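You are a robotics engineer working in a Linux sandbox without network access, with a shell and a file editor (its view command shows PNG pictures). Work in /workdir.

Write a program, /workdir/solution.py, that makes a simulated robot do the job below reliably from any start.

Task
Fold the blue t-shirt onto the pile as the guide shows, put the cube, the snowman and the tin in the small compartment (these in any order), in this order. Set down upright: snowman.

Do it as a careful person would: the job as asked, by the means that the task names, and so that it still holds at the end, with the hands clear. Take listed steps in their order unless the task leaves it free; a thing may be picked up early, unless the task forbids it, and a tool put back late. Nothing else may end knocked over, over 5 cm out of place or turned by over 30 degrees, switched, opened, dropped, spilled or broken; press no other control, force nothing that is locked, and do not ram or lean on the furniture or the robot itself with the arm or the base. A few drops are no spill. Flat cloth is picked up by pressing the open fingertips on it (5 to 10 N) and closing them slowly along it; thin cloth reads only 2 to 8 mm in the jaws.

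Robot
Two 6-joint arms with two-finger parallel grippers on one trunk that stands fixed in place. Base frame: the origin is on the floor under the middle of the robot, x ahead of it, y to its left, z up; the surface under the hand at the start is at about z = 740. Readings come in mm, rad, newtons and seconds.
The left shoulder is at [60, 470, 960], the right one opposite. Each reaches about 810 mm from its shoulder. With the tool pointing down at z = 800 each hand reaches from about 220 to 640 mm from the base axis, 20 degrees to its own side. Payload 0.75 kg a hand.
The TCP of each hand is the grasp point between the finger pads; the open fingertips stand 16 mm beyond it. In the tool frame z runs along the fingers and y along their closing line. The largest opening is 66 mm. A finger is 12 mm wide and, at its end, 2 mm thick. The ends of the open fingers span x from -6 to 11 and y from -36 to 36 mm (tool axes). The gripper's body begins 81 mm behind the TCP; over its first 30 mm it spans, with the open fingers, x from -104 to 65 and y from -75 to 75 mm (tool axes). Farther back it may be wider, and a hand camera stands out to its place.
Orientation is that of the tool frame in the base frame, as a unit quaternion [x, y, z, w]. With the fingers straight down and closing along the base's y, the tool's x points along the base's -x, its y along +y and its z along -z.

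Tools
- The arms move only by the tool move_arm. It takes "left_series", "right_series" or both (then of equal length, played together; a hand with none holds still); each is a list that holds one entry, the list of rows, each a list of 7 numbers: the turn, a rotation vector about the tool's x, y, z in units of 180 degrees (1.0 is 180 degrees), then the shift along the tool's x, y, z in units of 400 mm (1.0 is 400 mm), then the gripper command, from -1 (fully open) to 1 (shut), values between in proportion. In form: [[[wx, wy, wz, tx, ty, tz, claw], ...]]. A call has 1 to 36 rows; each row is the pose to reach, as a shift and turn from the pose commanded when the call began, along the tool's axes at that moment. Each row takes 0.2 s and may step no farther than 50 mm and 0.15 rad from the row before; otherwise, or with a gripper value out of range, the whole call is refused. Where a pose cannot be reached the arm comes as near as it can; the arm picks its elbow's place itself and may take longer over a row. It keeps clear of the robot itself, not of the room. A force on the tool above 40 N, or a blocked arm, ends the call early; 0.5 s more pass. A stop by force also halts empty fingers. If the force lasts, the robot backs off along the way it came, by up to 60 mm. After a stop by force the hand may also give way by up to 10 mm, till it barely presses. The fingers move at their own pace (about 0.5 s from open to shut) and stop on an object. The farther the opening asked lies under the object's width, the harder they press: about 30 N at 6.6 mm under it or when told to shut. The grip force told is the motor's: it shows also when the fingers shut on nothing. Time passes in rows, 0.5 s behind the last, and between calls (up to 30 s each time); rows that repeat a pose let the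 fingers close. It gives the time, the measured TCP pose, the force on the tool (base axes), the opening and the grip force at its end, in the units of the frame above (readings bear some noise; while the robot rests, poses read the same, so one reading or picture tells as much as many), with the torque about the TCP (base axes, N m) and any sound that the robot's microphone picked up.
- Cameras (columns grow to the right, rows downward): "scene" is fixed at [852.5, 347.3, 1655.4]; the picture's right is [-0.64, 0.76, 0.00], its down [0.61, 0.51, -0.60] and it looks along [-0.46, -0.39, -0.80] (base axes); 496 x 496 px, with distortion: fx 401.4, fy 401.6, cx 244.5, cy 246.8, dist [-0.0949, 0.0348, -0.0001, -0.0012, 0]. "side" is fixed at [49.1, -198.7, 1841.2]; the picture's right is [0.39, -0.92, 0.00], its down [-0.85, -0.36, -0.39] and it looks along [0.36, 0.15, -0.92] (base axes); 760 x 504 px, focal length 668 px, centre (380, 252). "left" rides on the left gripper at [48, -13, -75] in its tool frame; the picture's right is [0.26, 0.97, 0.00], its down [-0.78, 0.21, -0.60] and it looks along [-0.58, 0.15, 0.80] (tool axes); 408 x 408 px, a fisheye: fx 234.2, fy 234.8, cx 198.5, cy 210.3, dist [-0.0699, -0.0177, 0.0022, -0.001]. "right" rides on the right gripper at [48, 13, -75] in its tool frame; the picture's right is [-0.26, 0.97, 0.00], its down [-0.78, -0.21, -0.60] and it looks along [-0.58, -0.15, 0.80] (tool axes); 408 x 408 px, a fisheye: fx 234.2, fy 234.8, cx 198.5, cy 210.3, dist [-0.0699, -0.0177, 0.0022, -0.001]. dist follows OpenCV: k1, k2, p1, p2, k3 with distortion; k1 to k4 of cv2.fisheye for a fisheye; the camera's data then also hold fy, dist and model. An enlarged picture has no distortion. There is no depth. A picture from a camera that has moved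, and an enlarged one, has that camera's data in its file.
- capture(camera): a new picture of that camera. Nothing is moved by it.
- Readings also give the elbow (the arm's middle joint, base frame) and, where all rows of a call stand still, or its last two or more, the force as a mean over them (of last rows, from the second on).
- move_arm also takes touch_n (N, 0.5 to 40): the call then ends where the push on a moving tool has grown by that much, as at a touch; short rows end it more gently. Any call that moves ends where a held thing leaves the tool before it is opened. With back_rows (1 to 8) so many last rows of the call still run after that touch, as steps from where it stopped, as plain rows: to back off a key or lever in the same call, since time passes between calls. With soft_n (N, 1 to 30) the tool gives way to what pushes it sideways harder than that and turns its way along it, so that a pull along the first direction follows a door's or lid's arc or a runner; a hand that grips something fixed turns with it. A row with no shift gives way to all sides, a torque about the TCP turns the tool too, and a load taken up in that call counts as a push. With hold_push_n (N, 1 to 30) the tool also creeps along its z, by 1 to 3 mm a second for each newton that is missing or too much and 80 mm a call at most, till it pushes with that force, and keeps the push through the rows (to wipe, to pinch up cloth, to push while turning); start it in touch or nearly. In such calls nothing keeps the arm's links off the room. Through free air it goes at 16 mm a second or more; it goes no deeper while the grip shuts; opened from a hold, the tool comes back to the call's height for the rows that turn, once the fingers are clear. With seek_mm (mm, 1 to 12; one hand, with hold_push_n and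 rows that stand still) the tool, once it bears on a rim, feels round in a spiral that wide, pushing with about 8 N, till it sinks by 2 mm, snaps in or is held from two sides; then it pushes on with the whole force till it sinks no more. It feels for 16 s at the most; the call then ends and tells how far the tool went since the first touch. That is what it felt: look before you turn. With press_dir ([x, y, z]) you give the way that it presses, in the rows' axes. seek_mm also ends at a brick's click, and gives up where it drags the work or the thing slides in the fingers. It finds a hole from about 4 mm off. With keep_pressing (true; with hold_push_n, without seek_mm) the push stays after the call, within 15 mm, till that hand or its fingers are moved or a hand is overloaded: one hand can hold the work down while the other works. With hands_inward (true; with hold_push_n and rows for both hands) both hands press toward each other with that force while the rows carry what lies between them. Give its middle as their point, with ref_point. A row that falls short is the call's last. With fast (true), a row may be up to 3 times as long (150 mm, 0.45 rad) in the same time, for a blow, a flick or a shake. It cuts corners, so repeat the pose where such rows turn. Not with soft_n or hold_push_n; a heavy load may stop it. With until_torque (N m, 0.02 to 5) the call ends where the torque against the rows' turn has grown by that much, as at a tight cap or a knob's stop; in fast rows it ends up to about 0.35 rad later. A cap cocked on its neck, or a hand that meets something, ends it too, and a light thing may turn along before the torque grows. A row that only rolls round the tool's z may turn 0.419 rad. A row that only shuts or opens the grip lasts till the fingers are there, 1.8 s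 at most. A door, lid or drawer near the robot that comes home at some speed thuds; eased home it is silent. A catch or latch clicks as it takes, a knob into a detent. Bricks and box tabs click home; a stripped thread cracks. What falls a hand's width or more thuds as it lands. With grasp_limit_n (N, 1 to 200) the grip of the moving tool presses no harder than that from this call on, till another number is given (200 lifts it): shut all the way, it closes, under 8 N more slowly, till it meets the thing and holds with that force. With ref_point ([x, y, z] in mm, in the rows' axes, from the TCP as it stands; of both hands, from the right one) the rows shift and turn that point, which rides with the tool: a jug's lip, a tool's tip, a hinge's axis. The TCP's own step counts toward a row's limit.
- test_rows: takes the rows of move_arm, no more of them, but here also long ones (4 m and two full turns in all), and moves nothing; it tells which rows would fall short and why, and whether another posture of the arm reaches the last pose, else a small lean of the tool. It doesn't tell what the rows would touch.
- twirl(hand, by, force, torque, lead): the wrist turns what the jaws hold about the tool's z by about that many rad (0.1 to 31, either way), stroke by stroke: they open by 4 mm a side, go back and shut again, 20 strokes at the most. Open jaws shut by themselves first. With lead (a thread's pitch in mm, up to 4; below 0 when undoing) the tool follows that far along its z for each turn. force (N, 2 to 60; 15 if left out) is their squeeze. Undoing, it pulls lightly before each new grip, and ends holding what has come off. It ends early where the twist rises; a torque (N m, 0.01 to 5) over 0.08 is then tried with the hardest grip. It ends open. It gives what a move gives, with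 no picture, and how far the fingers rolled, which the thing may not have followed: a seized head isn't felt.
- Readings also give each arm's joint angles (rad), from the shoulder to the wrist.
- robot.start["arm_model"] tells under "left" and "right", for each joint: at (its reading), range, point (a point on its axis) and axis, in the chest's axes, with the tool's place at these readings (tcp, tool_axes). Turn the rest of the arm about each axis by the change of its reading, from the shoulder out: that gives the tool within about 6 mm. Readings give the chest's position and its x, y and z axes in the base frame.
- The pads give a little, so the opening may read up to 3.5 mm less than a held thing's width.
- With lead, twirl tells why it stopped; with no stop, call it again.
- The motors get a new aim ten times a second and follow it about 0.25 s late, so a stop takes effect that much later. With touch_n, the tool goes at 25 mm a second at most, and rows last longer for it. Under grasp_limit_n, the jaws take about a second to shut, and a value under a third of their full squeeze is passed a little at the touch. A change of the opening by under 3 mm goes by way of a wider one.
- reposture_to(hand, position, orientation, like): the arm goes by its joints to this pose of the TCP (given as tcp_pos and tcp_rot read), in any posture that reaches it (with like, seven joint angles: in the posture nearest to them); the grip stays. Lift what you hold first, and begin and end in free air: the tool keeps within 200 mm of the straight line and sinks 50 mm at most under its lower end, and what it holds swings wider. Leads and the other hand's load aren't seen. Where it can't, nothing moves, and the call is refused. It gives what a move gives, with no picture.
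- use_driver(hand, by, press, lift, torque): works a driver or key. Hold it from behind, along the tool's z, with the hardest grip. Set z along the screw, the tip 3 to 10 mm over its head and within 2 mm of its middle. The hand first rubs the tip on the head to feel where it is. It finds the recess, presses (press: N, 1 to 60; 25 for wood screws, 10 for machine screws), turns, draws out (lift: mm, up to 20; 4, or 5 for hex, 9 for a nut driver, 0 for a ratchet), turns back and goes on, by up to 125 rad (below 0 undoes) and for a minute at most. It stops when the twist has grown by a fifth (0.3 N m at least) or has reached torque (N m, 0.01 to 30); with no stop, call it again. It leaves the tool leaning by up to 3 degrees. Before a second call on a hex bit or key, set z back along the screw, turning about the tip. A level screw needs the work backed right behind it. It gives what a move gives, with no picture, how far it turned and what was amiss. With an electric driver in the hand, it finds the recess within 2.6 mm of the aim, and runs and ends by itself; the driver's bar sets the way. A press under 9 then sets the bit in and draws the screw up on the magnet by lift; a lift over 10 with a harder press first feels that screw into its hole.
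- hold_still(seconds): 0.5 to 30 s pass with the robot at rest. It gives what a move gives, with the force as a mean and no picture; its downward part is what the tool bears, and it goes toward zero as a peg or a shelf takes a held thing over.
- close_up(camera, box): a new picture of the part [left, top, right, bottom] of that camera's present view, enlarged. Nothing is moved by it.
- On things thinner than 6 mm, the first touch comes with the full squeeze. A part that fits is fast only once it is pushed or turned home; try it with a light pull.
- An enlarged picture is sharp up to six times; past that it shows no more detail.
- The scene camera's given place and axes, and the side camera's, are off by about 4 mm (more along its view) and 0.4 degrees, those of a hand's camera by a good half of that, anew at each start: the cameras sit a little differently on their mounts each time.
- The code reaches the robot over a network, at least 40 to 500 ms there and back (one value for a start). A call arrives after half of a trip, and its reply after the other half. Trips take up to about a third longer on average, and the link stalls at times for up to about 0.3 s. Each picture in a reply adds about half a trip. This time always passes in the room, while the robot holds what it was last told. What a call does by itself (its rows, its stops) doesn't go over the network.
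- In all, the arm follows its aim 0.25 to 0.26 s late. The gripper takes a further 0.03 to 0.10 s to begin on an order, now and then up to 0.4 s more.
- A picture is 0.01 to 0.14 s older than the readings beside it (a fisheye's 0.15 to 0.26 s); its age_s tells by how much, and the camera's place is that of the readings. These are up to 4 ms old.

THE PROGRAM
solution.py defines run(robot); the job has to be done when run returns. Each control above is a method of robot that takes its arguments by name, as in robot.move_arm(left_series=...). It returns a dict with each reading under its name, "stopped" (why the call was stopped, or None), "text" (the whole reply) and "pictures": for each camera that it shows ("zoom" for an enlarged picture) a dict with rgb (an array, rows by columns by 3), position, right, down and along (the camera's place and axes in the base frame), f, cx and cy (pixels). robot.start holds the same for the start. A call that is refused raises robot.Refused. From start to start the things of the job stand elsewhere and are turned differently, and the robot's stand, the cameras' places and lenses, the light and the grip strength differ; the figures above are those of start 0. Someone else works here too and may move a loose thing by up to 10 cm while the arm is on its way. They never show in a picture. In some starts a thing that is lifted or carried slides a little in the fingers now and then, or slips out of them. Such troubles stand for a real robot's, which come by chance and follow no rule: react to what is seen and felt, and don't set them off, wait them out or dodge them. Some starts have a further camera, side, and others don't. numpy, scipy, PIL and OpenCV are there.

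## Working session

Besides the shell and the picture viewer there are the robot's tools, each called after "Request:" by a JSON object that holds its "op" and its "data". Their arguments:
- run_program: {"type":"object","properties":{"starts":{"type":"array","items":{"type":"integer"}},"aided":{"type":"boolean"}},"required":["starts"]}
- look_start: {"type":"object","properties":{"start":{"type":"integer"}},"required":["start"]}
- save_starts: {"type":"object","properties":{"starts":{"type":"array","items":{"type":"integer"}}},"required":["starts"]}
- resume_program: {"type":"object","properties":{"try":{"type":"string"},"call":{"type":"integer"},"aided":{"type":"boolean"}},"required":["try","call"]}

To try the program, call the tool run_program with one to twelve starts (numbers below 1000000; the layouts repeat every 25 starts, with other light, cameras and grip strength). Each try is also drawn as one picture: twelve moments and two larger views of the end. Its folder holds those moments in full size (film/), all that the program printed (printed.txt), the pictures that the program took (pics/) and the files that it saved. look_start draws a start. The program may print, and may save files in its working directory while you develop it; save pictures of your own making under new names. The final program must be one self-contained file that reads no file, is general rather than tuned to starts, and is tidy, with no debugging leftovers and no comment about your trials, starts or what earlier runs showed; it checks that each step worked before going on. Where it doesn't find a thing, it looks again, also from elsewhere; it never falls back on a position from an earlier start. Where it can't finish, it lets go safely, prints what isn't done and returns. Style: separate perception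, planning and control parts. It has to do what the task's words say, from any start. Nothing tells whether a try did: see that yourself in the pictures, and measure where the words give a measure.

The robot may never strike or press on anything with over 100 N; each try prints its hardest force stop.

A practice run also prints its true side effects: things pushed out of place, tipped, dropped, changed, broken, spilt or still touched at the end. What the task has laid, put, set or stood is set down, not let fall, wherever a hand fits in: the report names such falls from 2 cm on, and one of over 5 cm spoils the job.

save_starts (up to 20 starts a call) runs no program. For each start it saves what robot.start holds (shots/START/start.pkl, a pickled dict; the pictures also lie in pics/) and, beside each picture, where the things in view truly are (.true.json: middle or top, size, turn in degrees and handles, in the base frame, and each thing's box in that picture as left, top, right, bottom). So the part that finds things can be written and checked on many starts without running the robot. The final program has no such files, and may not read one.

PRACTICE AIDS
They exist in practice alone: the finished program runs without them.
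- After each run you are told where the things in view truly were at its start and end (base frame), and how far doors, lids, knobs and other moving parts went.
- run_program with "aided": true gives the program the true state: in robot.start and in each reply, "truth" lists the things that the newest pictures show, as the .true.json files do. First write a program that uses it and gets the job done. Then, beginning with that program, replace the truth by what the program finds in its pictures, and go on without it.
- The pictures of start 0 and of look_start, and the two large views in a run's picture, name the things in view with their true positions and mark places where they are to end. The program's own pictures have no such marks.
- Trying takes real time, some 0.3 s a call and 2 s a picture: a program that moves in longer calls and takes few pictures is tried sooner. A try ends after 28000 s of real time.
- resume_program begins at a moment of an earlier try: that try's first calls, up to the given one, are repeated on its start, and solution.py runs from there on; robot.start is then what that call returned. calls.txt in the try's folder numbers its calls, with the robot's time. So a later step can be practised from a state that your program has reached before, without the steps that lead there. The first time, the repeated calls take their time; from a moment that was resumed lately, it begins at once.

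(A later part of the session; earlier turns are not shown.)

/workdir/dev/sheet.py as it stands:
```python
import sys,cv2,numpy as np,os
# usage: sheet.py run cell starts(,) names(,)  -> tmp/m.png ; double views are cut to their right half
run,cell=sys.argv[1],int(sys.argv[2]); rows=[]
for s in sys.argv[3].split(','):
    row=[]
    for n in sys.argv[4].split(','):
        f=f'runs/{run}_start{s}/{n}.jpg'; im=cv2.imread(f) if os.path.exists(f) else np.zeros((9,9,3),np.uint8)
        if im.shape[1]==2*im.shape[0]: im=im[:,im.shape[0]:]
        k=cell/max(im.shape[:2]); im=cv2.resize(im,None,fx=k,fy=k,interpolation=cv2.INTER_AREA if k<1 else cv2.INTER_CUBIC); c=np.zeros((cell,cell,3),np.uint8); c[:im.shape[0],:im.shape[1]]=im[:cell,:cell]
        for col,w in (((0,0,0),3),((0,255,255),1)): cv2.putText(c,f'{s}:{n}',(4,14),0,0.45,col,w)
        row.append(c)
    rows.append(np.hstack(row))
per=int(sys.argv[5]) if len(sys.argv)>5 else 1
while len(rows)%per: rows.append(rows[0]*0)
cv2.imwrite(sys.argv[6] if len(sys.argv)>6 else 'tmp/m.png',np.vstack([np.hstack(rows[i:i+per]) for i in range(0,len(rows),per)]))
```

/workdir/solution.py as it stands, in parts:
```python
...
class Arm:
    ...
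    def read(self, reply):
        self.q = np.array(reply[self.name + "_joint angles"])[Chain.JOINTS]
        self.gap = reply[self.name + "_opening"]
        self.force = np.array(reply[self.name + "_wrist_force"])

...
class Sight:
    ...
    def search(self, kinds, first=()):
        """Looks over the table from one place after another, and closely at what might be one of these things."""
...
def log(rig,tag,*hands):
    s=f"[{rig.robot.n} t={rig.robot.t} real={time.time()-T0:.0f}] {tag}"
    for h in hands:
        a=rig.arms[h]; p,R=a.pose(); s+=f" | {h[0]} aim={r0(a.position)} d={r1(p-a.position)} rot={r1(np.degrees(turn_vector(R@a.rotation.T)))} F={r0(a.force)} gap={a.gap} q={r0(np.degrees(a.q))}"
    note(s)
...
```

Request:
{"op": "run_program", "data": {"starts": [100,102,104,108,112,116,101,103,105,107,111,123], "aided": true}}

```text
start 100: the program ran to its end; ended at 588 s after 350 calls; force stops 0; side effects: none; picture: runs/019_start100/film.png
truly, at the start (base frame, mm): blue baby t-shirt middle [438.0, 39.0, 760.0], its own corners (two of the hem, then the upper outer ends) [[389.0, 40.0, 741.0], [419.0, 50.0, 742.0], [369.0, 41.0, 743.0], [488.0, 2.0, 741.0]], the middle of its top edge [416.0, 105.0, 742.0], 28% lying open; cube middle [342.0, 300.0, 758.0], turned 49.0 degrees; small compartment top [565.0, -412.0, 744.0], turned -108.0 degrees; snowman middle [516.0, 292.0, 771.0], turned -76.0 degrees; tin middle [523.0, 126.0, 752.0], turned 71.0 degrees; folded teal baby t-shirt middle [409.0, -367.0, 774.0], turned -106.0 degrees; folded red baby t-shirt middle [417.0, -374.0, 754.0], turned -109.0 degrees
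truly, at the end (base frame, mm): blue baby t-shirt middle [391.0, -381.0, 796.0], its own corners (two of the hem, then the upper outer ends) [[389.0, -477.0, 773.0], [435.0, -440.0, 793.0], [398.0, -367.0, 794.0], [435.0, -303.0, 773.0]], the middle of its top edge [466.0, -413.0, 786.0], 31% lying open; cube middle [569.0, -413.0, 762.0], turned -106.0 degrees; small compartment top [564.0, -407.0, 744.0], turned -106.0 degrees; snowman middle [544.0, -472.0, 775.0], turned 112.0 degrees; tin middle [574.0, -349.0, 756.0], turned -104.0 degrees; folded teal baby t-shirt middle [408.0, -377.0, 774.0], turned -106.0 degrees; folded red baby t-shirt middle [416.0, -383.0, 754.0], turned -109.0 degrees; brown gift hamper middle [455.0, -376.0, 752.0], turned -106.0 degrees

start 102: the program ran to its end; ended at 627 s after 388 calls; force stops 1, the hardest at 43 N; side effects: none; picture: runs/019_start102/film.png
truly, at the start (base frame, mm): blue baby t-shirt middle [510.0, -116.0, 760.0], its own corners (two of the hem, then the upper outer ends) [[462.0, -107.0, 741.0], [494.0, -102.0, 742.0], [442.0, -103.0, 743.0], [554.0, -160.0, 741.0]], the middle of its top edge [499.0, -47.0, 742.0], 28% lying open; cube middle [433.0, 159.0, 758.0], turned 166.0 degrees; small compartment top [606.0, -390.0, 744.0], turned -88.0 degrees; snowman middle [462.0, 319.0, 771.0], turned 121.0 degrees; tin middle [561.0, 71.0, 752.0], turned 70.0 degrees; folded teal baby t-shirt middle [444.0, -402.0, 774.0], turned -86.0 degrees; folded red baby t-shirt middle [453.0, -396.0, 754.0], turned -89.0 degrees; brown gift hamper middle [492.0, -395.0, 752.0], turned -88.0 degrees
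truly, at the end (base frame, mm): blue baby t-shirt middle [426.0, -9.0, 746.0], its own corners (two of the hem, then the upper outer ends) [[552.0, -173.0, 742.0], [552.0, 49.0, 742.0], [368.0, 125.0, 753.0], [399.0, -179.0, 743.0]], the middle of its top edge [433.0, 35.0, 747.0], 68% lying open; cube middle [424.0, 420.0, 758.0], turned 172.0 degrees; small compartment top [575.0, -429.0, 744.0], turned -112.0 degrees; snowman middle [462.0, 319.0, 771.0], turned 121.0 degrees; tin middle [574.0, 388.0, 752.0], turned 106.0 degrees

start 104: the program ran to its end; ended at 604 s after 359 calls; force stops 0; side effects: none; picture: runs/019_start104/film.png
truly, at the start (base frame, mm): blue baby t-shirt middle [531.0, -68.0, 760.0], its own corners (two of the hem, then the upper outer ends) [[494.0, -35.0, 741.0], [524.0, -48.0, 742.0], [480.0, -21.0, 743.0], [545.0, -129.0, 741.0]], the middle of its top edge [557.0, -4.0, 742.0], 28% lying open; cube middle [463.0, 178.0, 758.0], turned -109.0 degrees; small compartment top [596.0, -360.0, 744.0], turned -82.0 degrees; snowman middle [352.0, 106.0, 771.0], turned -91.0 degrees; tin middle [580.0, 320.0, 752.0], turned -5.0 degrees
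truly, at the end (base frame, mm): blue baby t-shirt middle [387.0, -29.0, 749.0], its own corners (two of the hem, then the upper outer ends) [[509.0, -190.0, 743.0], [338.0, -143.0, 747.0], [404.0, 134.0, 746.0], [402.0, -153.0, 748.0]], the middle of its top edge [393.0, 63.0, 758.0], 41% lying open; cube middle [506.0, 395.0, 758.0], turned -100.0 degrees; small compartment top [596.0, -360.0, 744.0], turned -82.0 degrees; snowman middle [385.0, 395.0, 771.0], turned -59.0 degrees; tin middle [580.0, 320.0, 752.0], turned -5.0 degrees

start 108: the program ran to its end; ended at 748 s after 442 calls; force stops 0; side effects: none; picture: runs/019_start108/film.png
truly, at the start (base frame, mm): blue baby t-shirt middle [637.0, -142.0, 760.0], its own corners (two of the hem, then the upper outer ends) [[592.0, -122.0, 741.0], [623.0, -125.0, 742.0], [573.0, -114.0, 743.0], [669.0, -195.0, 741.0]], the middle of its top edge [641.0, -73.0, 742.0], 28% lying open; cube middle [547.0, 265.0, 758.0], turned 72.0 degrees; small compartment top [657.0, -464.0, 744.0], turned -86.0 degrees; snowman middle [501.0, 137.0, 771.0], turned -139.0 degrees; tin middle [619.0, 44.0, 752.0], turned 60.0 degrees
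truly, at the end (base frame, mm): blue baby t-shirt middle [478.0, -488.0, 800.0], its own corners (two of the hem, then the upper outer ends) [[511.0, -543.0, 789.0], [540.0, -499.0, 791.0], [452.0, -469.0, 796.0], [464.0, -400.0, 784.0]], the middle of its top edge [516.0, -462.0, 786.0], 27% lying open; cube middle [660.0, -464.0, 762.0], turned -85.0 degrees; small compartment top [657.0, -459.0, 744.0], turned -86.0 degrees; snowman middle [663.0, -525.0, 775.0], turned 72.0 degrees; tin middle [652.0, -396.0, 756.0], turned -105.0 degrees; folded teal baby t-shirt middle [496.0, -476.0, 774.0], turned -85.0 degrees; folded red baby t-shirt middle [506.0, -469.0, 754.0], turned -87.0 degrees; brown gift hamper middle [543.0, -467.0, 752.0], turned -86.0 degrees; folding guide middle [856.0, -259.0, 873.0], turned -95.0 degrees

start 112: the program ran to its end; ended at 674 s after 370 calls; force stops 0; side effects: gt box was pushed out of place; picture: runs/019_start112/film.png
truly, at the start (base frame, mm): blue baby t-shirt middle [576.0, -44.0, 760.0], its own corners (two of the hem, then the upper outer ends) [[536.0, -14.0, 741.0], [567.0, -24.0, 742.0], [520.0, -2.0, 743.0], [595.0, -103.0, 741.0]], the middle of its top edge [596.0, 23.0, 742.0], 28% lying open; cube middle [621.0, 335.0, 758.0], turned -12.0 degrees; small compartment top [659.0, -415.0, 744.0], turned -102.0 degrees; snowman middle [479.0, 160.0, 771.0], turned -13.0 degrees; tin middle [457.0, 302.0, 752.0], turned -6.0 degrees; folded teal baby t-shirt middle [499.0, -385.0, 774.0], turned -101.0 degrees; folded red baby t-shirt middle [507.0, -391.0, 754.0], turned -104.0 degrees; brown gift hamper middle [547.0, -391.0, 752.0], turned -102.0 degrees
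truly, at the end (base frame, mm): blue baby t-shirt middle [555.0, 22.0, 796.0], its own corners (two of the hem, then the upper outer ends) [[554.0, 119.0, 769.0], [505.0, 47.0, 791.0], [564.0, 4.0, 792.0], [523.0, -29.0, 785.0]], the middle of its top edge [456.0, 12.0, 786.0], 34% lying open; cube middle [377.0, 2.0, 762.0], turned 0.0 degrees; small compartment top [383.0, -4.0, 744.0], turned 90.0 degrees; snowman middle [514.0, 390.0, 771.0], turned 6.0 degrees; tin middle [384.0, -71.0, 756.0], turned 53.0 degrees; brown gift hamper middle [497.0, -3.0, 752.0], turned 90.0 degrees; folded teal baby t-shirt middle [542.0, 10.0, 774.0], turned 93.0 degrees; folded red baby t-shirt middle [531.0, 1.0, 754.0], turned 91.0 degrees

start 116: the program ran to its end; ended at 893 s after 518 calls; force stops 1, the hardest at 40 N; side effects: gt box was pushed out of place; picture: runs/019_start116/film.png
truly, at the start (base frame, mm): blue baby t-shirt middle [493.0, -101.0, 760.0], its own corners (two of the hem, then the upper outer ends) [[447.0, -83.0, 741.0], [479.0, -84.0, 742.0], [429.0, -75.0, 743.0], [527.0, -152.0, 741.0]], the middle of its top edge [495.0, -31.0, 742.0], 28% lying open; cube middle [282.0, 168.0, 758.0], turned -54.0 degrees; small compartment top [583.0, -357.0, 744.0], turned -80.0 degrees; snowman middle [314.0, 95.0, 771.0], turned 157.0 degrees; tin middle [318.0, -21.0, 752.0], turned 170.0 degrees; folded teal baby t-shirt middle [424.0, -391.0, 774.0], turned -79.0 degrees; folded red baby t-shirt middle [433.0, -379.0, 754.0], turned -81.0 degrees; brown gift hamper middle [471.0, -377.0, 752.0], turned -80.0 degrees
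truly, at the end (base frame, mm): blue baby t-shirt middle [483.0, 12.0, 796.0], its own corners (two of the hem, then the upper outer ends) [[443.0, -79.0, 793.0], [414.0, 58.0, 792.0], [485.0, -20.0, 799.0], [495.0, -51.0, 789.0]], the middle of its top edge [400.0, 25.0, 791.0], 29% lying open; cube middle [306.0, 10.0, 762.0], turned -1.0 degrees; small compartment top [311.0, 6.0, 744.0], turned 89.0 degrees; snowman middle [453.0, 398.0, 771.0], turned -154.0 degrees; tin middle [309.0, -57.0, 756.0], turned -136.0 degrees; folded teal baby t-shirt middle [474.0, 8.0, 774.0], turned 90.0 degrees; folded red baby t-shirt middle [466.0, 6.0, 754.0], turned 87.0 degrees; folding guide middle [801.0, -42.0, 873.0], turned -81.0 degrees; brown gift hamper middle [425.0, 4.0, 752.0], turned 89.0 degrees

start 101: the program ran to its end; ended at 695 s after 412 calls; force stops 0; side effects: none; picture: runs/019_start101/film.png
truly, at the start (base frame, mm): blue baby t-shirt middle [435.0, -105.0, 760.0], its own corners (two of the hem, then the upper outer ends) [[400.0, -70.0, 741.0], [429.0, -84.0, 742.0], [386.0, -56.0, 743.0], [447.0, -166.0, 741.0]], the middle of its top edge [464.0, -41.0, 742.0], 29% lying open; cube middle [404.0, 295.0, 758.0], turned 91.0 degrees; small compartment top [601.0, -447.0, 744.0], turned -116.0 degrees; snowman middle [294.0, 238.0, 771.0], turned -119.0 degrees; tin middle [444.0, 97.0, 752.0], turned 144.0 degrees; folded teal baby t-shirt middle [453.0, -381.0, 774.0], turned -114.0 degrees; folded red baby t-shirt middle [461.0, -384.0, 754.0], turned -117.0 degrees; brown gift hamper middle [499.0, -397.0, 752.0], turned -116.0 degrees
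truly, at the end (base frame, mm): blue baby t-shirt middle [425.0, -393.0, 799.0], its own corners (two of the hem, then the upper outer ends) [[431.0, -471.0, 780.0], [474.0, -432.0, 795.0], [417.0, -376.0, 805.0], [435.0, -341.0, 799.0]], the middle of its top edge [509.0, -425.0, 786.0], 30% lying open; cube middle [601.0, -461.0, 762.0], turned -115.0 degrees; small compartment top [597.0, -451.0, 744.0], turned -116.0 degrees; snowman middle [570.0, -512.0, 775.0], turned 79.0 degrees; tin middle [631.0, -395.0, 756.0], turned -9.0 degrees; folded teal baby t-shirt middle [448.0, -385.0, 774.0], turned -114.0 degrees; folded red baby t-shirt middle [456.0, -388.0, 754.0], turned -117.0 degrees; brown gift hamper middle [494.0, -401.0, 752.0], turned -116.0 degrees; folding guide middle [841.0, -260.0, 873.0], turned -100.0 degrees

start 103: the program ran to its end; ended at 693 s after 384 calls; force stops 0; side effects: none; picture: runs/019_start103/film.png
truly, at the start (base frame, mm): blue baby t-shirt middle [404.0, -33.0, 760.0], its own corners (two of the hem, then the upper outer ends) [[361.0, -9.0, 741.0], [392.0, -15.0, 742.0], [343.0, 1.0, 743.0], [432.0, -88.0, 741.0]], the middle of its top edge [414.0, 36.0, 742.0], 28% lying open; cube middle [403.0, 265.0, 758.0], turned 93.0 degrees; small compartment top [555.0, -360.0, 744.0], turned -85.0 degrees; snowman middle [402.0, 355.0, 771.0], turned 91.0 degrees; tin middle [314.0, 231.0, 752.0], turned 147.0 degrees; folded teal baby t-shirt middle [393.0, -378.0, 774.0], turned -84.0 degrees; folded red baby t-shirt middle [403.0, -371.0, 754.0], turned -87.0 degrees; brown gift hamper middle [441.0, -369.0, 752.0], turned -85.0 degrees
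truly, at the end (base frame, mm): blue baby t-shirt middle [376.0, -415.0, 787.0], its own corners (two of the hem, then the upper outer ends) [[491.0, -429.0, 768.0], [387.0, -525.0, 751.0], [389.0, -415.0, 789.0], [385.0, -344.0, 790.0]], the middle of its top edge [467.0, -377.0, 786.0], 40% lying open; cube middle [558.0, -360.0, 762.0], turned -84.0 degrees; small compartment top [551.0, -357.0, 744.0], turned -85.0 degrees; snowman middle [556.0, -424.0, 775.0], turned -68.0 degrees; tin middle [547.0, -297.0, 756.0], turned -16.0 degrees; folded teal baby t-shirt middle [390.0, -378.0, 774.0], turned -83.0 degrees; folded red baby t-shirt middle [399.0, -370.0, 754.0], turned -86.0 degrees; brown gift hamper middle [438.0, -368.0, 752.0], turned -85.0 degrees; folding guide middle [758.0, -106.0, 873.0], turned -98.0 degrees

start 105: the program ran to its end; ended at 670 s after 410 calls; force stops 2, the hardest at 40 N; side effects: none; picture: runs/019_start105/film.png
truly, at the start (base frame, mm): blue baby t-shirt middle [485.0, -51.0, 760.0], its own corners (two of the hem, then the upper outer ends) [[440.0, -30.0, 741.0], [472.0, -34.0, 742.0], [422.0, -22.0, 743.0], [516.0, -105.0, 741.0]], the middle of its top edge [491.0, 18.0, 742.0], 28% lying open; cube middle [298.0, 136.0, 758.0], turned 11.0 degrees; small compartment top [580.0, -380.0, 744.0], turned -80.0 degrees; snowman middle [566.0, 354.0, 771.0], turned 39.0 degrees; tin middle [531.0, 209.0, 752.0], turned -26.0 degrees; folded teal baby t-shirt middle [421.0, -413.0, 774.0], turned -79.0 degrees; folded red baby t-shirt middle [430.0, -402.0, 754.0], turned -81.0 degrees; brown gift hamper middle [468.0, -399.0, 752.0], turned -80.0 degrees
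truly, at the end (base frame, mm): blue baby t-shirt middle [429.0, -461.0, 790.0], its own corners (two of the hem, then the upper outer ends) [[442.0, -523.0, 760.0], [494.0, -453.0, 787.0], [429.0, -448.0, 795.0], [395.0, -419.0, 797.0]], the middle of its top edge [504.0, -432.0, 800.0], 26% lying open; cube middle [586.0, -375.0, 762.0], turned -80.0 degrees; small compartment top [584.0, -372.0, 744.0], turned -80.0 degrees; snowman middle [593.0, -435.0, 775.0], turned -115.0 degrees; tin middle [575.0, -314.0, 756.0], turned -134.0 degrees; folded teal baby t-shirt middle [422.0, -398.0, 774.0], turned -79.0 degrees; folded red baby t-shirt middle [432.0, -389.0, 754.0], turned -80.0 degrees; brown gift hamper middle [472.0, -392.0, 752.0], turned -80.0 degrees

start 107: the program ran to its end; ended at 757 s after 426 calls; force stops 0; side effects: none; picture: runs/019_start107/film.png
truly, at the start (base frame, mm): blue baby t-shirt middle [577.0, -95.0, 760.0], its own corners (two of the hem, then the upper outer ends) [[539.0, -64.0, 741.0], [569.0, -75.0, 742.0], [524.0, -50.0, 743.0], [594.0, -155.0, 741.0]], the middle of its top edge [601.0, -30.0, 742.0], 28% lying open; cube middle [657.0, 213.0, 758.0], turned 25.0 degrees; small compartment top [617.0, -369.0, 744.0], turned -70.0 degrees; snowman middle [512.0, 175.0, 771.0], turned -138.0 degrees; tin middle [431.0, 134.0, 752.0], turned 32.0 degrees; folded teal baby t-shirt middle [467.0, -430.0, 774.0], turned -68.0 degrees; folded red baby t-shirt middle [473.0, -418.0, 754.0], turned -71.0 degrees; brown gift hamper middle [510.0, -408.0, 752.0], turned -70.0 degrees
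truly, at the end (base frame, mm): blue baby t-shirt middle [451.0, -437.0, 798.0], its own corners (two of the hem, then the upper outer ends) [[500.0, -505.0, 758.0], [515.0, -433.0, 794.0], [439.0, -418.0, 801.0], [429.0, -351.0, 785.0]], the middle of its top edge [533.0, -384.0, 786.0], 30% lying open; cube middle [621.0, -363.0, 762.0], turned -69.0 degrees; small compartment top [614.0, -364.0, 744.0], turned -70.0 degrees; snowman middle [637.0, -426.0, 775.0], turned 102.0 degrees; tin middle [592.0, -303.0, 756.0], turned -49.0 degrees; folded teal baby t-shirt middle [464.0, -416.0, 774.0], turned -67.0 degrees; folded red baby t-shirt middle [471.0, -407.0, 754.0], turned -70.0 degrees; brown gift hamper middle [507.0, -402.0, 752.0], turned -70.0 degrees

start 111: the program ran to its end; ended at 817 s after 445 calls; force stops 0; side effects: none; picture: runs/019_start111/film.png
truly, at the start (base frame, mm): blue baby t-shirt middle [391.0, -52.0, 760.0], its own corners (two of the hem, then the upper outer ends) [[342.0, -50.0, 741.0], [373.0, -41.0, 742.0], [322.0, -49.0, 743.0], [441.0, -90.0, 741.0]], the middle of its top edge [370.0, 14.0, 742.0], 28% lying open; cube middle [342.0, 268.0, 758.0], turned -87.0 degrees; small compartment top [624.0, -281.0, 744.0], turned -86.0 degrees; snowman middle [344.0, 182.0, 771.0], turned -175.0 degrees; tin middle [524.0, 141.0, 752.0], turned 18.0 degrees; folded teal baby t-shirt middle [462.0, -298.0, 774.0], turned -84.0 degrees; folded red baby t-shirt middle [472.0, -291.0, 754.0], turned -87.0 degrees; brown gift hamper middle [510.0, -289.0, 752.0], turned -86.0 degrees; folding guide middle [721.0, 68.0, 873.0], turned -90.0 degrees
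truly, at the end (base frame, mm): blue baby t-shirt middle [445.0, -336.0, 785.0], its own corners (two of the hem, then the upper outer ends) [[529.0, -388.0, 781.0], [451.0, -452.0, 755.0], [452.0, -338.0, 795.0], [433.0, -253.0, 794.0]], the middle of its top edge [529.0, -300.0, 786.0], 39% lying open; cube middle [625.0, -289.0, 762.0], turned 94.0 degrees; small compartment top [620.0, -279.0, 744.0], turned -86.0 degrees; snowman middle [630.0, -351.0, 775.0], turned 60.0 degrees; tin middle [617.0, -218.0, 756.0], turned -58.0 degrees; folded teal baby t-shirt middle [458.0, -297.0, 774.0], turned -84.0 degrees; folded red baby t-shirt middle [468.0, -290.0, 754.0], turned -87.0 degrees; brown gift hamper middle [506.0, -288.0, 752.0], turned -86.0 degrees

start 123: the program ran to its end; ended at 770 s after 462 calls; force stops 2, the hardest at 41 N; side effects: none; picture: runs/019_start123/film.png
truly, at the start (base frame, mm): blue baby t-shirt middle [462.0, -92.0, 760.0], its own corners (two of the hem, then the upper outer ends) [[414.0, -82.0, 741.0], [446.0, -78.0, 742.0], [394.0, -78.0, 743.0], [506.0, -136.0, 741.0]], the middle of its top edge [452.0, -23.0, 742.0], 28% lying open; cube middle [621.0, 66.0, 758.0], turned 58.0 degrees; small compartment top [619.0, -376.0, 744.0], turned -87.0 degrees; snowman middle [470.0, 228.0, 771.0], turned -61.0 degrees; tin middle [542.0, 105.0, 752.0], turned 13.0 degrees; folded teal baby t-shirt middle [458.0, -391.0, 774.0], turned -85.0 degrees; folded red baby t-shirt middle [468.0, -385.0, 754.0], turned -88.0 degrees; brown gift hamper middle [506.0, -383.0, 752.0], turned -87.0 degrees
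truly, at the end (base frame, mm): blue baby t-shirt middle [446.0, -419.0, 789.0], its own corners (two of the hem, then the upper outer ends) [[487.0, -497.0, 770.0], [474.0, -509.0, 756.0], [455.0, -384.0, 792.0], [443.0, -318.0, 785.0]], the middle of its top edge [535.0, -375.0, 786.0], 37% lying open; cube middle [624.0, -349.0, 762.0], turned -169.0 degrees; small compartment top [623.0, -348.0, 744.0], turned -80.0 degrees; snowman middle [635.0, -410.0, 775.0], turned 164.0 degrees; tin middle [610.0, -280.0, 756.0], turned -87.0 degrees; folded teal baby t-shirt middle [464.0, -384.0, 774.0], turned -78.0 degrees; folded red baby t-shirt middle [472.0, -371.0, 754.0], turned -81.0 degrees; brown gift hamper middle [511.0, -368.0, 752.0], turned -80.0 degrees
```

```bash
cd /workdir; for s in 100 102 104 108 112 116; do echo "== $s"; grep -E "!!|^pile[01]|variant|^trailing|^hem|^way|^fold_in|^packet|^strip|Error| end$" runs/019_start$s/log.txt | cut -c1-190; done
```

```text
== 100
carry variant 1
way: one corner
trailing [382, -38] True
hem ([520, 7, 185, 254, 209], [3897, 4077], np.False_)
way: folded shoulders
hem ([278, 5, 358, 258, 344], [4622, 4474], np.False_)
fold_in left cuff_fold_steps hem side 129
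fold_in right cuff_fold_steps hem side 130
strip [126, 129, 131, 132, 137, 139, 142, 150] 350
packet [170, 175]
packet [171, 174]
pile0 look 29 blue [-12, -15, 14, 192, 192] top 832.0 corners [[65, 75], [-48, 72], [-85, -76], [63, -70]] neck [64, -20]
pile1 look 30 blue [-10, -15, 11, 189, 203] top 825.0 corners [[61, 84], [-14, 113], [-87, -75], [64, -80]] neck [65, -19]
[350 t=587.7 real=2109] end
== 102
carry variant 0
!! park: Trouble('there is no free place for the tin')
way: one corner
trailing [419, 21] False
!! play: Halted('the right hand lost its hold')
way: one corner
!! pinch: Trouble('the fingers got no cloth')
way: one corner
!! pinch: Trouble('the fingers got no cloth')
way: one corner
!! play: Halted('stopped in row 5 (right hand): the force on the tool passed its limit at 43 N (the readings are from after the stop); the commanded pose is now the measured one')
trailing [421, 22] True
hem ([585, 41, 186, 250, 214], [2110, 1899], np.False_)
way: folded shoulders
hem ([348, -40, 8, 235, 267], [3173, 3394], np.False_)
way: sleeves
hem ([563, 26, 183, 252, 229], [1967, 2853], np.False_)
way: folded shoulders
hem ([361, -53, 12, 245, 254], [3904, 2820], np.False_)
way: sleeves
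hem ([549, -17, 176, 254, 237], [1417, 2506], np.False_)
way: folded shoulders
hem ([354, -59, 15, 252, 260], [3581, 2954], np.False_)
way: sleeves
hem ([547, -16, 177, 253, 244], [1850, 2900], np.False_)
way: folded shoulders
hem ([357, -60, 15, 253, 260], [3773, 2403], np.False_)
way: sleeves
hem False
way: sleeves
!! see_shirt: RuntimeError('too many rounds')
!! fold: RuntimeError('too many troubles')
    if S.get('tops',0)>S.get('most_tops',14) or time.time()-T0>S.get('cap',2500): raise RuntimeError('too many rounds')
RuntimeError: too many rounds
    if S['bad']>S.get('most',5) or S.get('tops',0)>S.get('most_tops',13): raise RuntimeError('too many troubles')
RuntimeError: too many troubles
    if S['bad']>S.get('most',5) or S.get('tops',0)>S.get('most_tops',13): raise RuntimeError('too many troubles')
RuntimeError: too many troubles
[388 t=626.1 real=2633] end
== 104
carry variant 2
way: one corner
trailing [446, 6] False
trailing [455, -13] True
hem False
way: shoulders
hem ([300, 9, 357, 247, 338], [5251, 4540], np.False_)
fold_in left cuff_fold_steps hem side 125
fold_in right cuff_fold_steps hem side 123
!! fold: Trouble("the t-shirt does not lie folded to the pile's size")
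way: one corner
trailing [464, -11] False
trailing [464, -17] False
hem False
way: sleeves
hem False
way: sleeves
hem False
way: one corner
trailing [463, 20] False
trailing [457, 4] False
hem False
way: sleeves
!! see_shirt: RuntimeError('too many rounds')
    if S.get('tops',0)>S.get('most_tops',14) or time.time()-T0>S.get('cap',2500): raise RuntimeError('too many rounds')
RuntimeError: too many rounds
[359 t=602.9 real=2611] end
== 108
carry variant 0
!! pick_up: Trouble('the fingers missed the tin')
!! play: Halted('left hand out of reach, approached as far as the arm can: row 4 (row 4: joint 2 at its end (1 is at the shoulder); short by 4.0 mm and 0.0 rad)')
way: one corner
trailing [541, 17] False
trailing [506, 25] False
hem False
way: sleeves
hem ([579, 20, 179, 249, 213], [3623, 3241], np.False_)
way: folded shoulders
hem ([329, 10, 354, 256, 331], [4886, 4576], np.False_)
fold_in left cuff_fold_steps hem side 128
fold_in right cuff_fold_steps hem side 128
strip [135, 136, 136, 138, 138, 137, 140, 153] 337
!! play: Halted('left hand out of reach, approached as far as the arm can: row 3 (row 3: joint 2 at its end (1 is at the shoulder); short by 8.0 mm and 0.017 rad)')
packet [161, 174]
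packet [161, 173]
pile0 look 44 blue [-10, 1, 8, 177, 162] top 836.0 corners [[66, -48], [64, 67], [-77, 53], [-78, -85]] neck [24, 9]
pile1 look 45 blue [-12, 0, 7, 181, 163] top 826.0 corners [[55, -61], [55, 72], [-74, 63], [-80, -85]] neck [20, 12]
[442 t=748.2 real=2178] end
== 112
carry variant 1
way: one corner
trailing [505, 28] False
trailing [500, -26] False
way: one corner
trailing [449, 61] False
trailing [468, 34] False
hem False
way: sleeves
hem ([580, -2, 181, 251, 200], [2649, 2688], np.False_)
way: folded shoulders
hem ([322, 6, 358, 256, 335], [4202, 4318], np.False_)
fold_in left cuff_fold_steps hem side 129
fold_in right cuff_fold_steps hem side 129
strip [123, 126, 131, 135, 136, 139, 143, 151] 348
packet [180, 169]
packet [181, 168]
pile0 look 35 blue [-6, -11, 17, 218, 189] top 828.0 corners [[82, -64], [72, 93], [-30, 86], [-90, -85]] neck [87, -8]
pile1 look 36 blue [-2, -8, 11, 209, 190] top 822.0 corners [[70, -78], [68, 97], [-37, 82], [-92, -86]] neck [86, -7]
!! load: RuntimeError('too many rounds')
    if S.get('tops',0)>S.get('most_tops',14) or time.time()-T0>S.get('cap',2500): raise RuntimeError('too many rounds')
RuntimeError: too many rounds
[370 t=673.7 real=2524] end
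== 116
carry variant 2
!! pick_up: Trouble('the fingers missed the cube')
way: one corner
trailing [409, -1] True
hem ([521, 10, 177, 255, 214], [4431, 4160], np.False_)
way: folded shoulders
hem ([264, 5, -1, 256, 342], [5288, 4143], np.False_)
fold_in left cuff_fold_steps hem side 126
fold_in right cuff_fold_steps hem side 126
fold_in right hem_fold_steps hem side 107
!! pinch: Trouble('the fingers got no cloth')
strip [98, 133, 128, 126, 131, 134, 138, 145] 344
packet [167, 164]
packet [166, 164]
!! play: Halted('stopped in row 5 (right hand): the force on the tool passed its limit at 40 N (the readings are from after the stop); the commanded pose is now the measured one')
pile0 look 39 blue [-12, -4, 9, 185, 175] top 830.0 corners [[70, -69], [64, 69], [-73, 64], [-78, -79]] neck [68, -16]
pile1 look 40 blue [-8, -3, 6, 183, 179] top 819.0 corners [[74, -75], [65, 75], [-77, 65], [-73, -86]] neck [74, -17]
!! load: Trouble('the cube does not stand where it was set down')
!! load: RuntimeError('too many rounds')
    if S.get('tops',0)>S.get('most_tops',14) or time.time()-T0>S.get('cap',2500): raise RuntimeError('too many rounds')
RuntimeError: too many rounds
[518 t=892.3 real=2509] end
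```

```bash
cd /workdir; for s in 101 103 105 107 111 123; do echo "== $s"; grep -E "!!|^pile[01]|variant|^trailing|^hem|^way|^fold_in|^packet|^strip|Error| end$" runs/019_start$s/log.txt | cut -c1-190; done
```

```text
== 101
carry variant 2
hem first
way: one corner
trailing [413, 28] False
trailing [424, 11] False
hem False
way: shoulders
hem ([269, 18, 358, 249, 334], [3946, 3295], np.False_)
fold_in left hem_fold_steps hem side 128
fold_in left cuff_fold_steps hem side 81
fold_in right hem_fold_steps hem side 127
fold_in right cuff_fold_steps hem side 73
strip [140, 146, 149, 152, 155, 157, 162, 165] 332
packet [173, 170]
packet [175, 172]
pile0 look 37 blue [-8, -7, 4, 180, 186] top 834.0 corners [[70, 71], [-60, 77], [-79, -91], [57, -75]] neck [71, -10]
pile1 look 38 blue [-8, -9, 3, 181, 186] top 826.0 corners [[71, 72], [-56, 80], [-81, -91], [59, -77]] neck [72, -12]
[412 t=694.5 real=2021] end
== 103
carry variant 1
hem first
way: one corner
trailing [367, -14] True
hem ([512, 12, 181, 254, 202], [4362, 3766], np.False_)
way: folded shoulders
hem ([270, 1, 359, 257, 343], [4445, 4569], np.False_)
fold_in left hem_fold_steps hem side 128
fold_in left cuff_fold_steps hem side 71
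fold_in right hem_fold_steps hem side 134
fold_in right cuff_fold_steps hem side 75
strip [137, 141, 147, 155, 161, 161, 160, 162] 339
packet [170, 181]
packet [170, 182]
pile0 look 33 blue [-18, -21, 20, 220, 198] top 821.0 corners [[87, 31], [-17, 94], [-118, -108], [-41, -169]] neck [75, -9]
pile1 look 34 blue [-19, -21, 21, 222, 197] top 815.0 corners [[87, 33], [-20, 94], [-118, -108], [-41, -170]] neck [78, -8]
[384 t=692.6 real=2093] end
== 105
carry variant 0
hem first
way: one corner
trailing [384, 10] True
hem ([522, 1, 177, 251, 215], [3709, 3322], np.False_)
way: folded shoulders
hem ([262, 10, 358, 256, 338], [4324, 4011], np.False_)
fold_in left hem_fold_steps hem side 128
!! play: Halted('stopped in row 7 (left hand): the force on the tool passed its limit at 40 N (the readings are from after the stop); the commanded pose is now the measured one')
fold_in left cuff_fold_steps hem side 72
fold_in right hem_fold_steps hem side 127
!! play: Halted('stopped in row 7 (right hand): the force on the tool passed its limit at 40 N (the readings are from after the stop); the commanded pose is now the measured one')
fold_in right cuff_fold_steps hem side 69
strip [137, 139, 143, 145, 152, 150, 153, 152] 337
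!! pinch: Trouble('the fingers got no cloth')
strip [135, 141, 146, 148, 158, 157, 158, 153] 330
packet [161, 181]
packet [163, 178]
pile0 look 34 blue [-10, -21, 6, 160, 173] top 833.0 corners [[86, -46], [-14, 70], [-88, -41], [-10, -128]] neck [60, -9]
pile1 look 35 blue [-11, -20, 6, 158, 167] top 815.0 corners [[94, -88], [63, 23], [-86, -47], [-60, -139]] neck [72, -49]
[410 t=670.2 real=2319] end
== 107
carry variant 2
hem first
way: one corner
trailing [511, -13] False
trailing [455, -20] True
hem False
way: sleeves
hem ([563, 27, 184, 249, 216], [2943, 3466], np.False_)
way: folded shoulders
hem ([304, 9, 356, 254, 340], [4755, 4542], np.False_)
fold_in left hem_fold_steps hem side 128
fold_in left cuff_fold_steps hem side 69
fold_in right hem_fold_steps hem side 134
fold_in right cuff_fold_steps hem side 73
strip [135, 145, 153, 158, 157, 154, 149, 145] 339
packet [176, 174]
packet [176, 174]
pile0 look 40 blue [-11, 2, 12, 202, 196] top 832.0 corners [[69, 66], [-27, 97], [-84, -97], [65, -74]] neck [76, 4]
pile1 look 41 blue [-8, 0, 9, 192, 192] top 820.0 corners [[66, -77], [68, 65], [-67, 59], [-85, -100]] neck [77, 4]
[426 t=756.2 real=2376] end
== 111
carry variant 0
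hem first
!! pick_up: Trouble('the fingers missed the tin')
way: one corner
trailing [365, -24] True
hem ([510, 8, 179, 252, 203], [4084, 4424], np.False_)
way: folded shoulders
hem ([271, 3, 0, 253, 339], [4735, 3784], np.False_)
fold_in left hem_fold_steps hem side 127
fold_in left cuff_fold_steps hem side 75
fold_in right hem_fold_steps hem side 126
fold_in right cuff_fold_steps hem side 78
strip [149, 152, 152, 151, 149, 144, 156, 178] 339
packet [175, 188]
packet [176, 189]
pile0 look 42 blue [-22, -11, 25, 214, 203] top 820.0 corners [[81, 27], [-22, 103], [-122, -105], [-41, -174]] neck [68, -12]
pile1 look 43 blue [-19, -8, 17, 206, 214] top 815.0 corners [[82, 30], [-17, 106], [-122, -105], [-41, -174]] neck [71, -11]
[445 t=816.5 real=2231] end
== 123
carry variant 0
hem first
way: one corner
trailing [471, 58] False
trailing [424, 27] False
!! play: Halted('the right hand lost its hold')
way: one corner
!! pinch: Trouble('the fingers got no cloth')
way: one corner
trailing [380, -15] False
trailing [336, -45] True
hem False
way: shoulders
hem ([292, -3, 2, 253, 337], [4633, 4628], np.False_)
fold_in left hem_fold_steps hem side 127
fold_in left cuff_fold_steps hem side 70
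fold_in right hem_fold_steps hem side 129
!! play: Halted('stopped in row 9 (right hand): the force on the tool passed its limit at 41 N (the readings are from after the stop); the commanded pose is now the measured one')
fold_in right cuff_fold_steps hem side 72
strip [132, 138, 143, 152, 155, 157, 152, 165] 334
packet [176, 171]
packet [177, 171]
!! play: Halted('stopped in row 9 (right hand): the force on the tool passed its limit at 40 N (the readings are from after the stop); the commanded pose is now the measured one')
pile0 look 42 blue [-22, -15, 20, 221, 188] top 823.0 corners [[84, 30], [28, 98], [-129, -93], [-53, -154]] neck [71, -9]
pile1 look 43 blue [-21, -14, 20, 221, 186] top 818.0 corners [[84, 35], [15, 99], [-129, -92], [-53, -155]] neck [73, -6]
[462 t=770.3 real=2493] end
```

```bash
cd /workdir; python3 dev/sheet.py 019 300 100,108,112,116,101,103,105,107,111,123 pile0,pile0_low,pile1 2; ls runs/019_start100 | tr '\n' ' '
```

```text
calls.txt drag0.jpg film film.png final.jpg log.txt look001.pkl look002.pkl look003.pkl look004.pkl look005.pkl look006.pkl look007.pkl look008.pkl look009.pkl look010.pkl look011.pkl look012.pkl look013.pkl look014.pkl look015.pkl look016.pkl look017.pkl look018.pkl look019.pkl look020.pkl look021.pkl look022.pkl look023.pkl look024.pkl look025.pkl look026.pkl look027.pkl look028.pkl look029.pkl look030.pkl look031.pkl look032.pkl look033.pkl look034.pkl look035.pkl look036.pkl look037.pkl look038.pkl look039.pkl look040.pkl look041.pkl look042.pkl pics pile0.jpg pile0_low.jpg pile1.jpg pile1_low.jpg printed.txt solution.py top0.jpg top1.jpg top2.jpg top3.jpg top4.jpg top5.jpg top6.jpg top7.jpg 
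```

View /workdir/tmp/m.png

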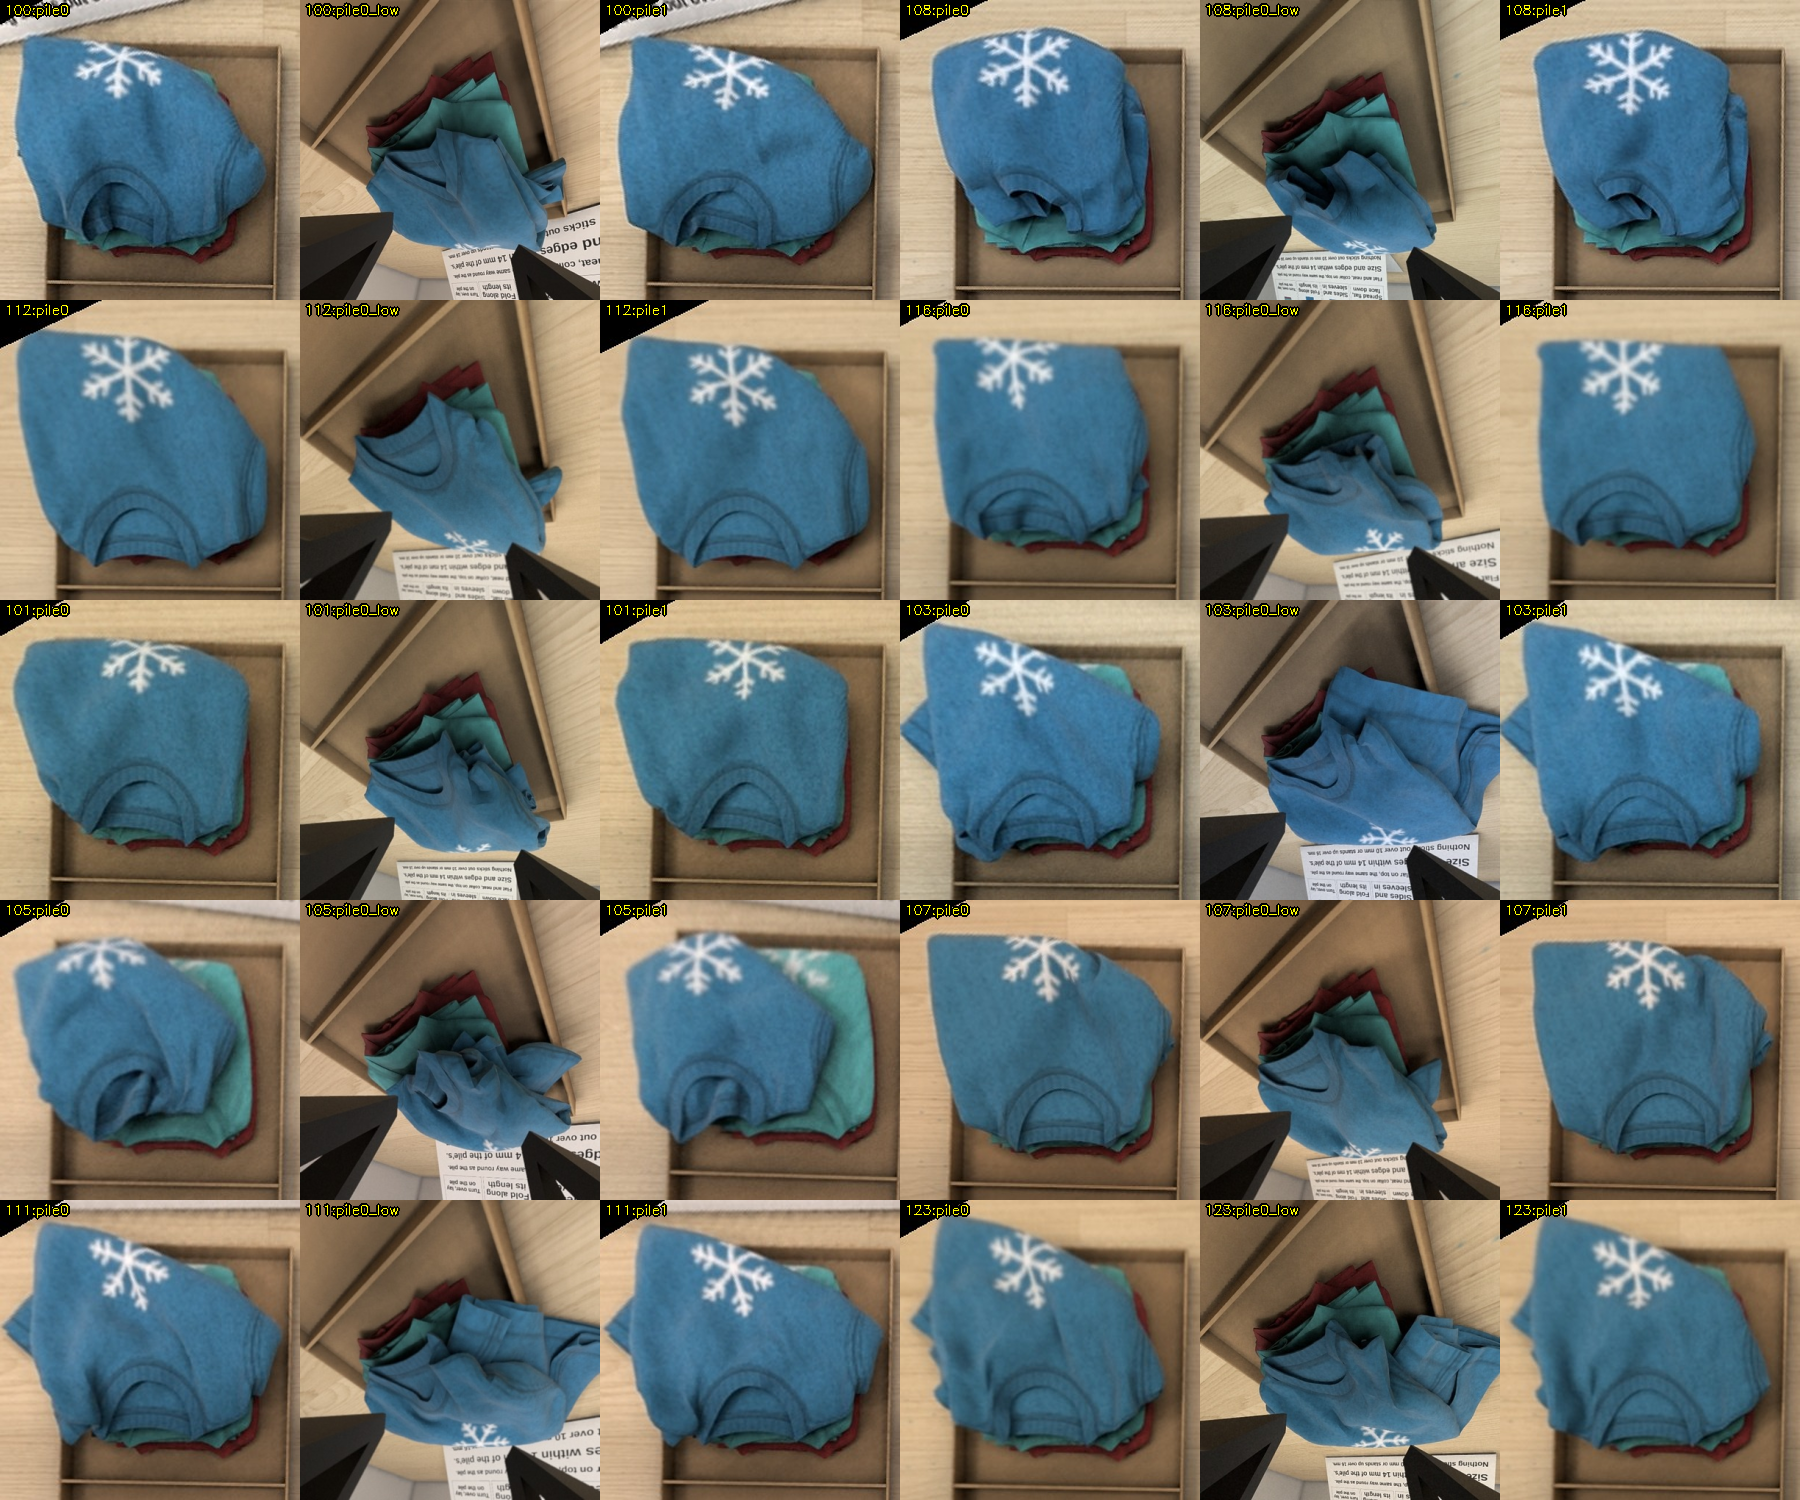

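```bash
cd /workdir; cat > dev/last.py <<'E'
import sys,re,cv2,numpy as np
# last.py RUN starts : strip and packet pictures, cropped
run=sys.argv[1]; cells=[]
for s in sys.argv[2].split(','):
    L=open(f'runs/{run}_start{s}/log.txt').read().split('\n'); top=None; names=[]
    for l in L:
        m=re.search(r'\] (top\d+)',l)
        if m: top=m.group(1)
        if l.startswith('strip'): names=[top]
        if l.startswith('packet') and len(names)==1: names.append(top)
    for n in names:
        im=cv2.imread(f'runs/{run}_start{s}/{n}.jpg'); im=im[90:490,180:400] if n==names[0] else im[250:490,170:410]
        k=400/im.shape[0]; im=cv2.resize(im,None,fx=k,fy=k,interpolation=cv2.INTER_CUBIC); cv2.putText(im,f'{s}:{n}',(4,14),0,0.5,(0,0,0),1); cells.append(im)
rows=[np.hstack(cells[i:i+6]) for i in range(0,len(cells),6)]; W=max(r.shape[1] for r in rows)
cv2.imwrite('tmp/m.png',np.vstack([np.pad(r,((0,0),(0,W-r.shape[1]),(0,0))) for r in rows]))
E
python3 dev/last.py 019 100,108,112,116,101,103,105,107,111,123; grep -n "class Carry" -A48 runs/018_start101/solution.py
```

```text
1120:class Carry:
1121-    """Takes the folded shirt up by its sides at the collar's end, and lays it on the pile from the fold on.
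1122-
1123-    The packet's frame runs from the collar to the fold, the pile's from its middle to the collar.
1124-    """
1125-
1126-    BITE, SCOOP, STEEP, FOLD_AT, SPREAD = 28.0, 30.0, 75.0, -74.0, 0.0
1127-
1128-    def __init__(self, packet):
1129-        self.frame = frame = packet.frame
1130-        self.fold = np.nanmedian([packet.along(v)[1] for v in (-30, 0, 30)])
1131-        u = np.nanmean([packet.along(v)[0] for v in (-64, 64)]) + 26
1132-        self.reach = self.fold - u
1133-        self.grips = {hand: Grip.on_edge(frame.world(u, packet.across(u)[int(hand == "left")]),
1134-                                         -SIDE[hand] * frame.across, self.BITE, 8, slack=0, scoop=self.SCOOP,
1135-                                         yaw=frame.angle) for hand in HANDS}
1136-
1137-    def step(self, arm, position, slope, spin):
1138-        """The hand turns with the cloth's slope, and by `spin` about the vertical."""
1139-        side, angle = SIDE[arm.name], self.frame.angle + spin
1140-        slant = np.radians(self.SCOOP + 18 * np.sin(np.radians(slope))) * at(direction(angle + 90 - side * 90), 0)
1141-        return Step(position, eased(arm.chain, position, turn(-slant) @ tool(angle + 0.8 * side * slope)), speed=140)
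1142-
1143-    def steps(self, arms, pile, floor, level):
1144-        """From a packet that lies on the level `floor` to a pile whose top is at `level`."""
1145-        spin, ways = wrap(pile.angle - self.frame.angle - 180), {}
1146-        run, rise = self.reach * direction(self.STEEP)
1147-        for hand, grip in self.grips.items():
1148-            arm, way = arms[hand], []
1149-            v = self.frame.local(grip.end)[1]
1150-            for slope in np.linspace(0, self.STEEP, 8)[1:]:
1151-                u, z = np.array([self.reach, self.reach - 2]) * direction(slope)
1152-                wider = SIDE[hand] * self.SPREAD * slope / self.STEEP
1153-                way.append(self.step(arm, at(self.frame.world(self.fold - u, v + wider), floor + 5 + z), slope, 0))
1154-            v, high = v + SIDE[hand] * self.SPREAD, max(floor, level) + rise + 22
1155-            ends = at(self.frame.world(self.fold - run, v), high), at(pile.world(self.FOLD_AT + 8, -v), high)
1156-            for share in np.linspace(0, 1, 6):
1157-                way.append(self.step(arm, ends[0] + share * (ends[1] - ends[0]), self.STEEP, share * spin))
1158-            for slope in np.linspace(self.STEEP, 0, 8):
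1159-                u, z = np.array([self.reach, self.reach - 6]) * direction(slope)
1160-                position = at(pile.world(self.FOLD_AT + u - 18 * (slope / self.STEEP) ** 2, -v), level + 8 + z)
1161-                way.append(self.step(arm, position, slope, spin))
1162-            ways[hand] = way
1163-        return kept_apart(arms, ways)
1164-
1165-
1166-# ======================================================================================================================
1167-# Planning: the hamper and the small things
1168-# ======================================================================================================================
```

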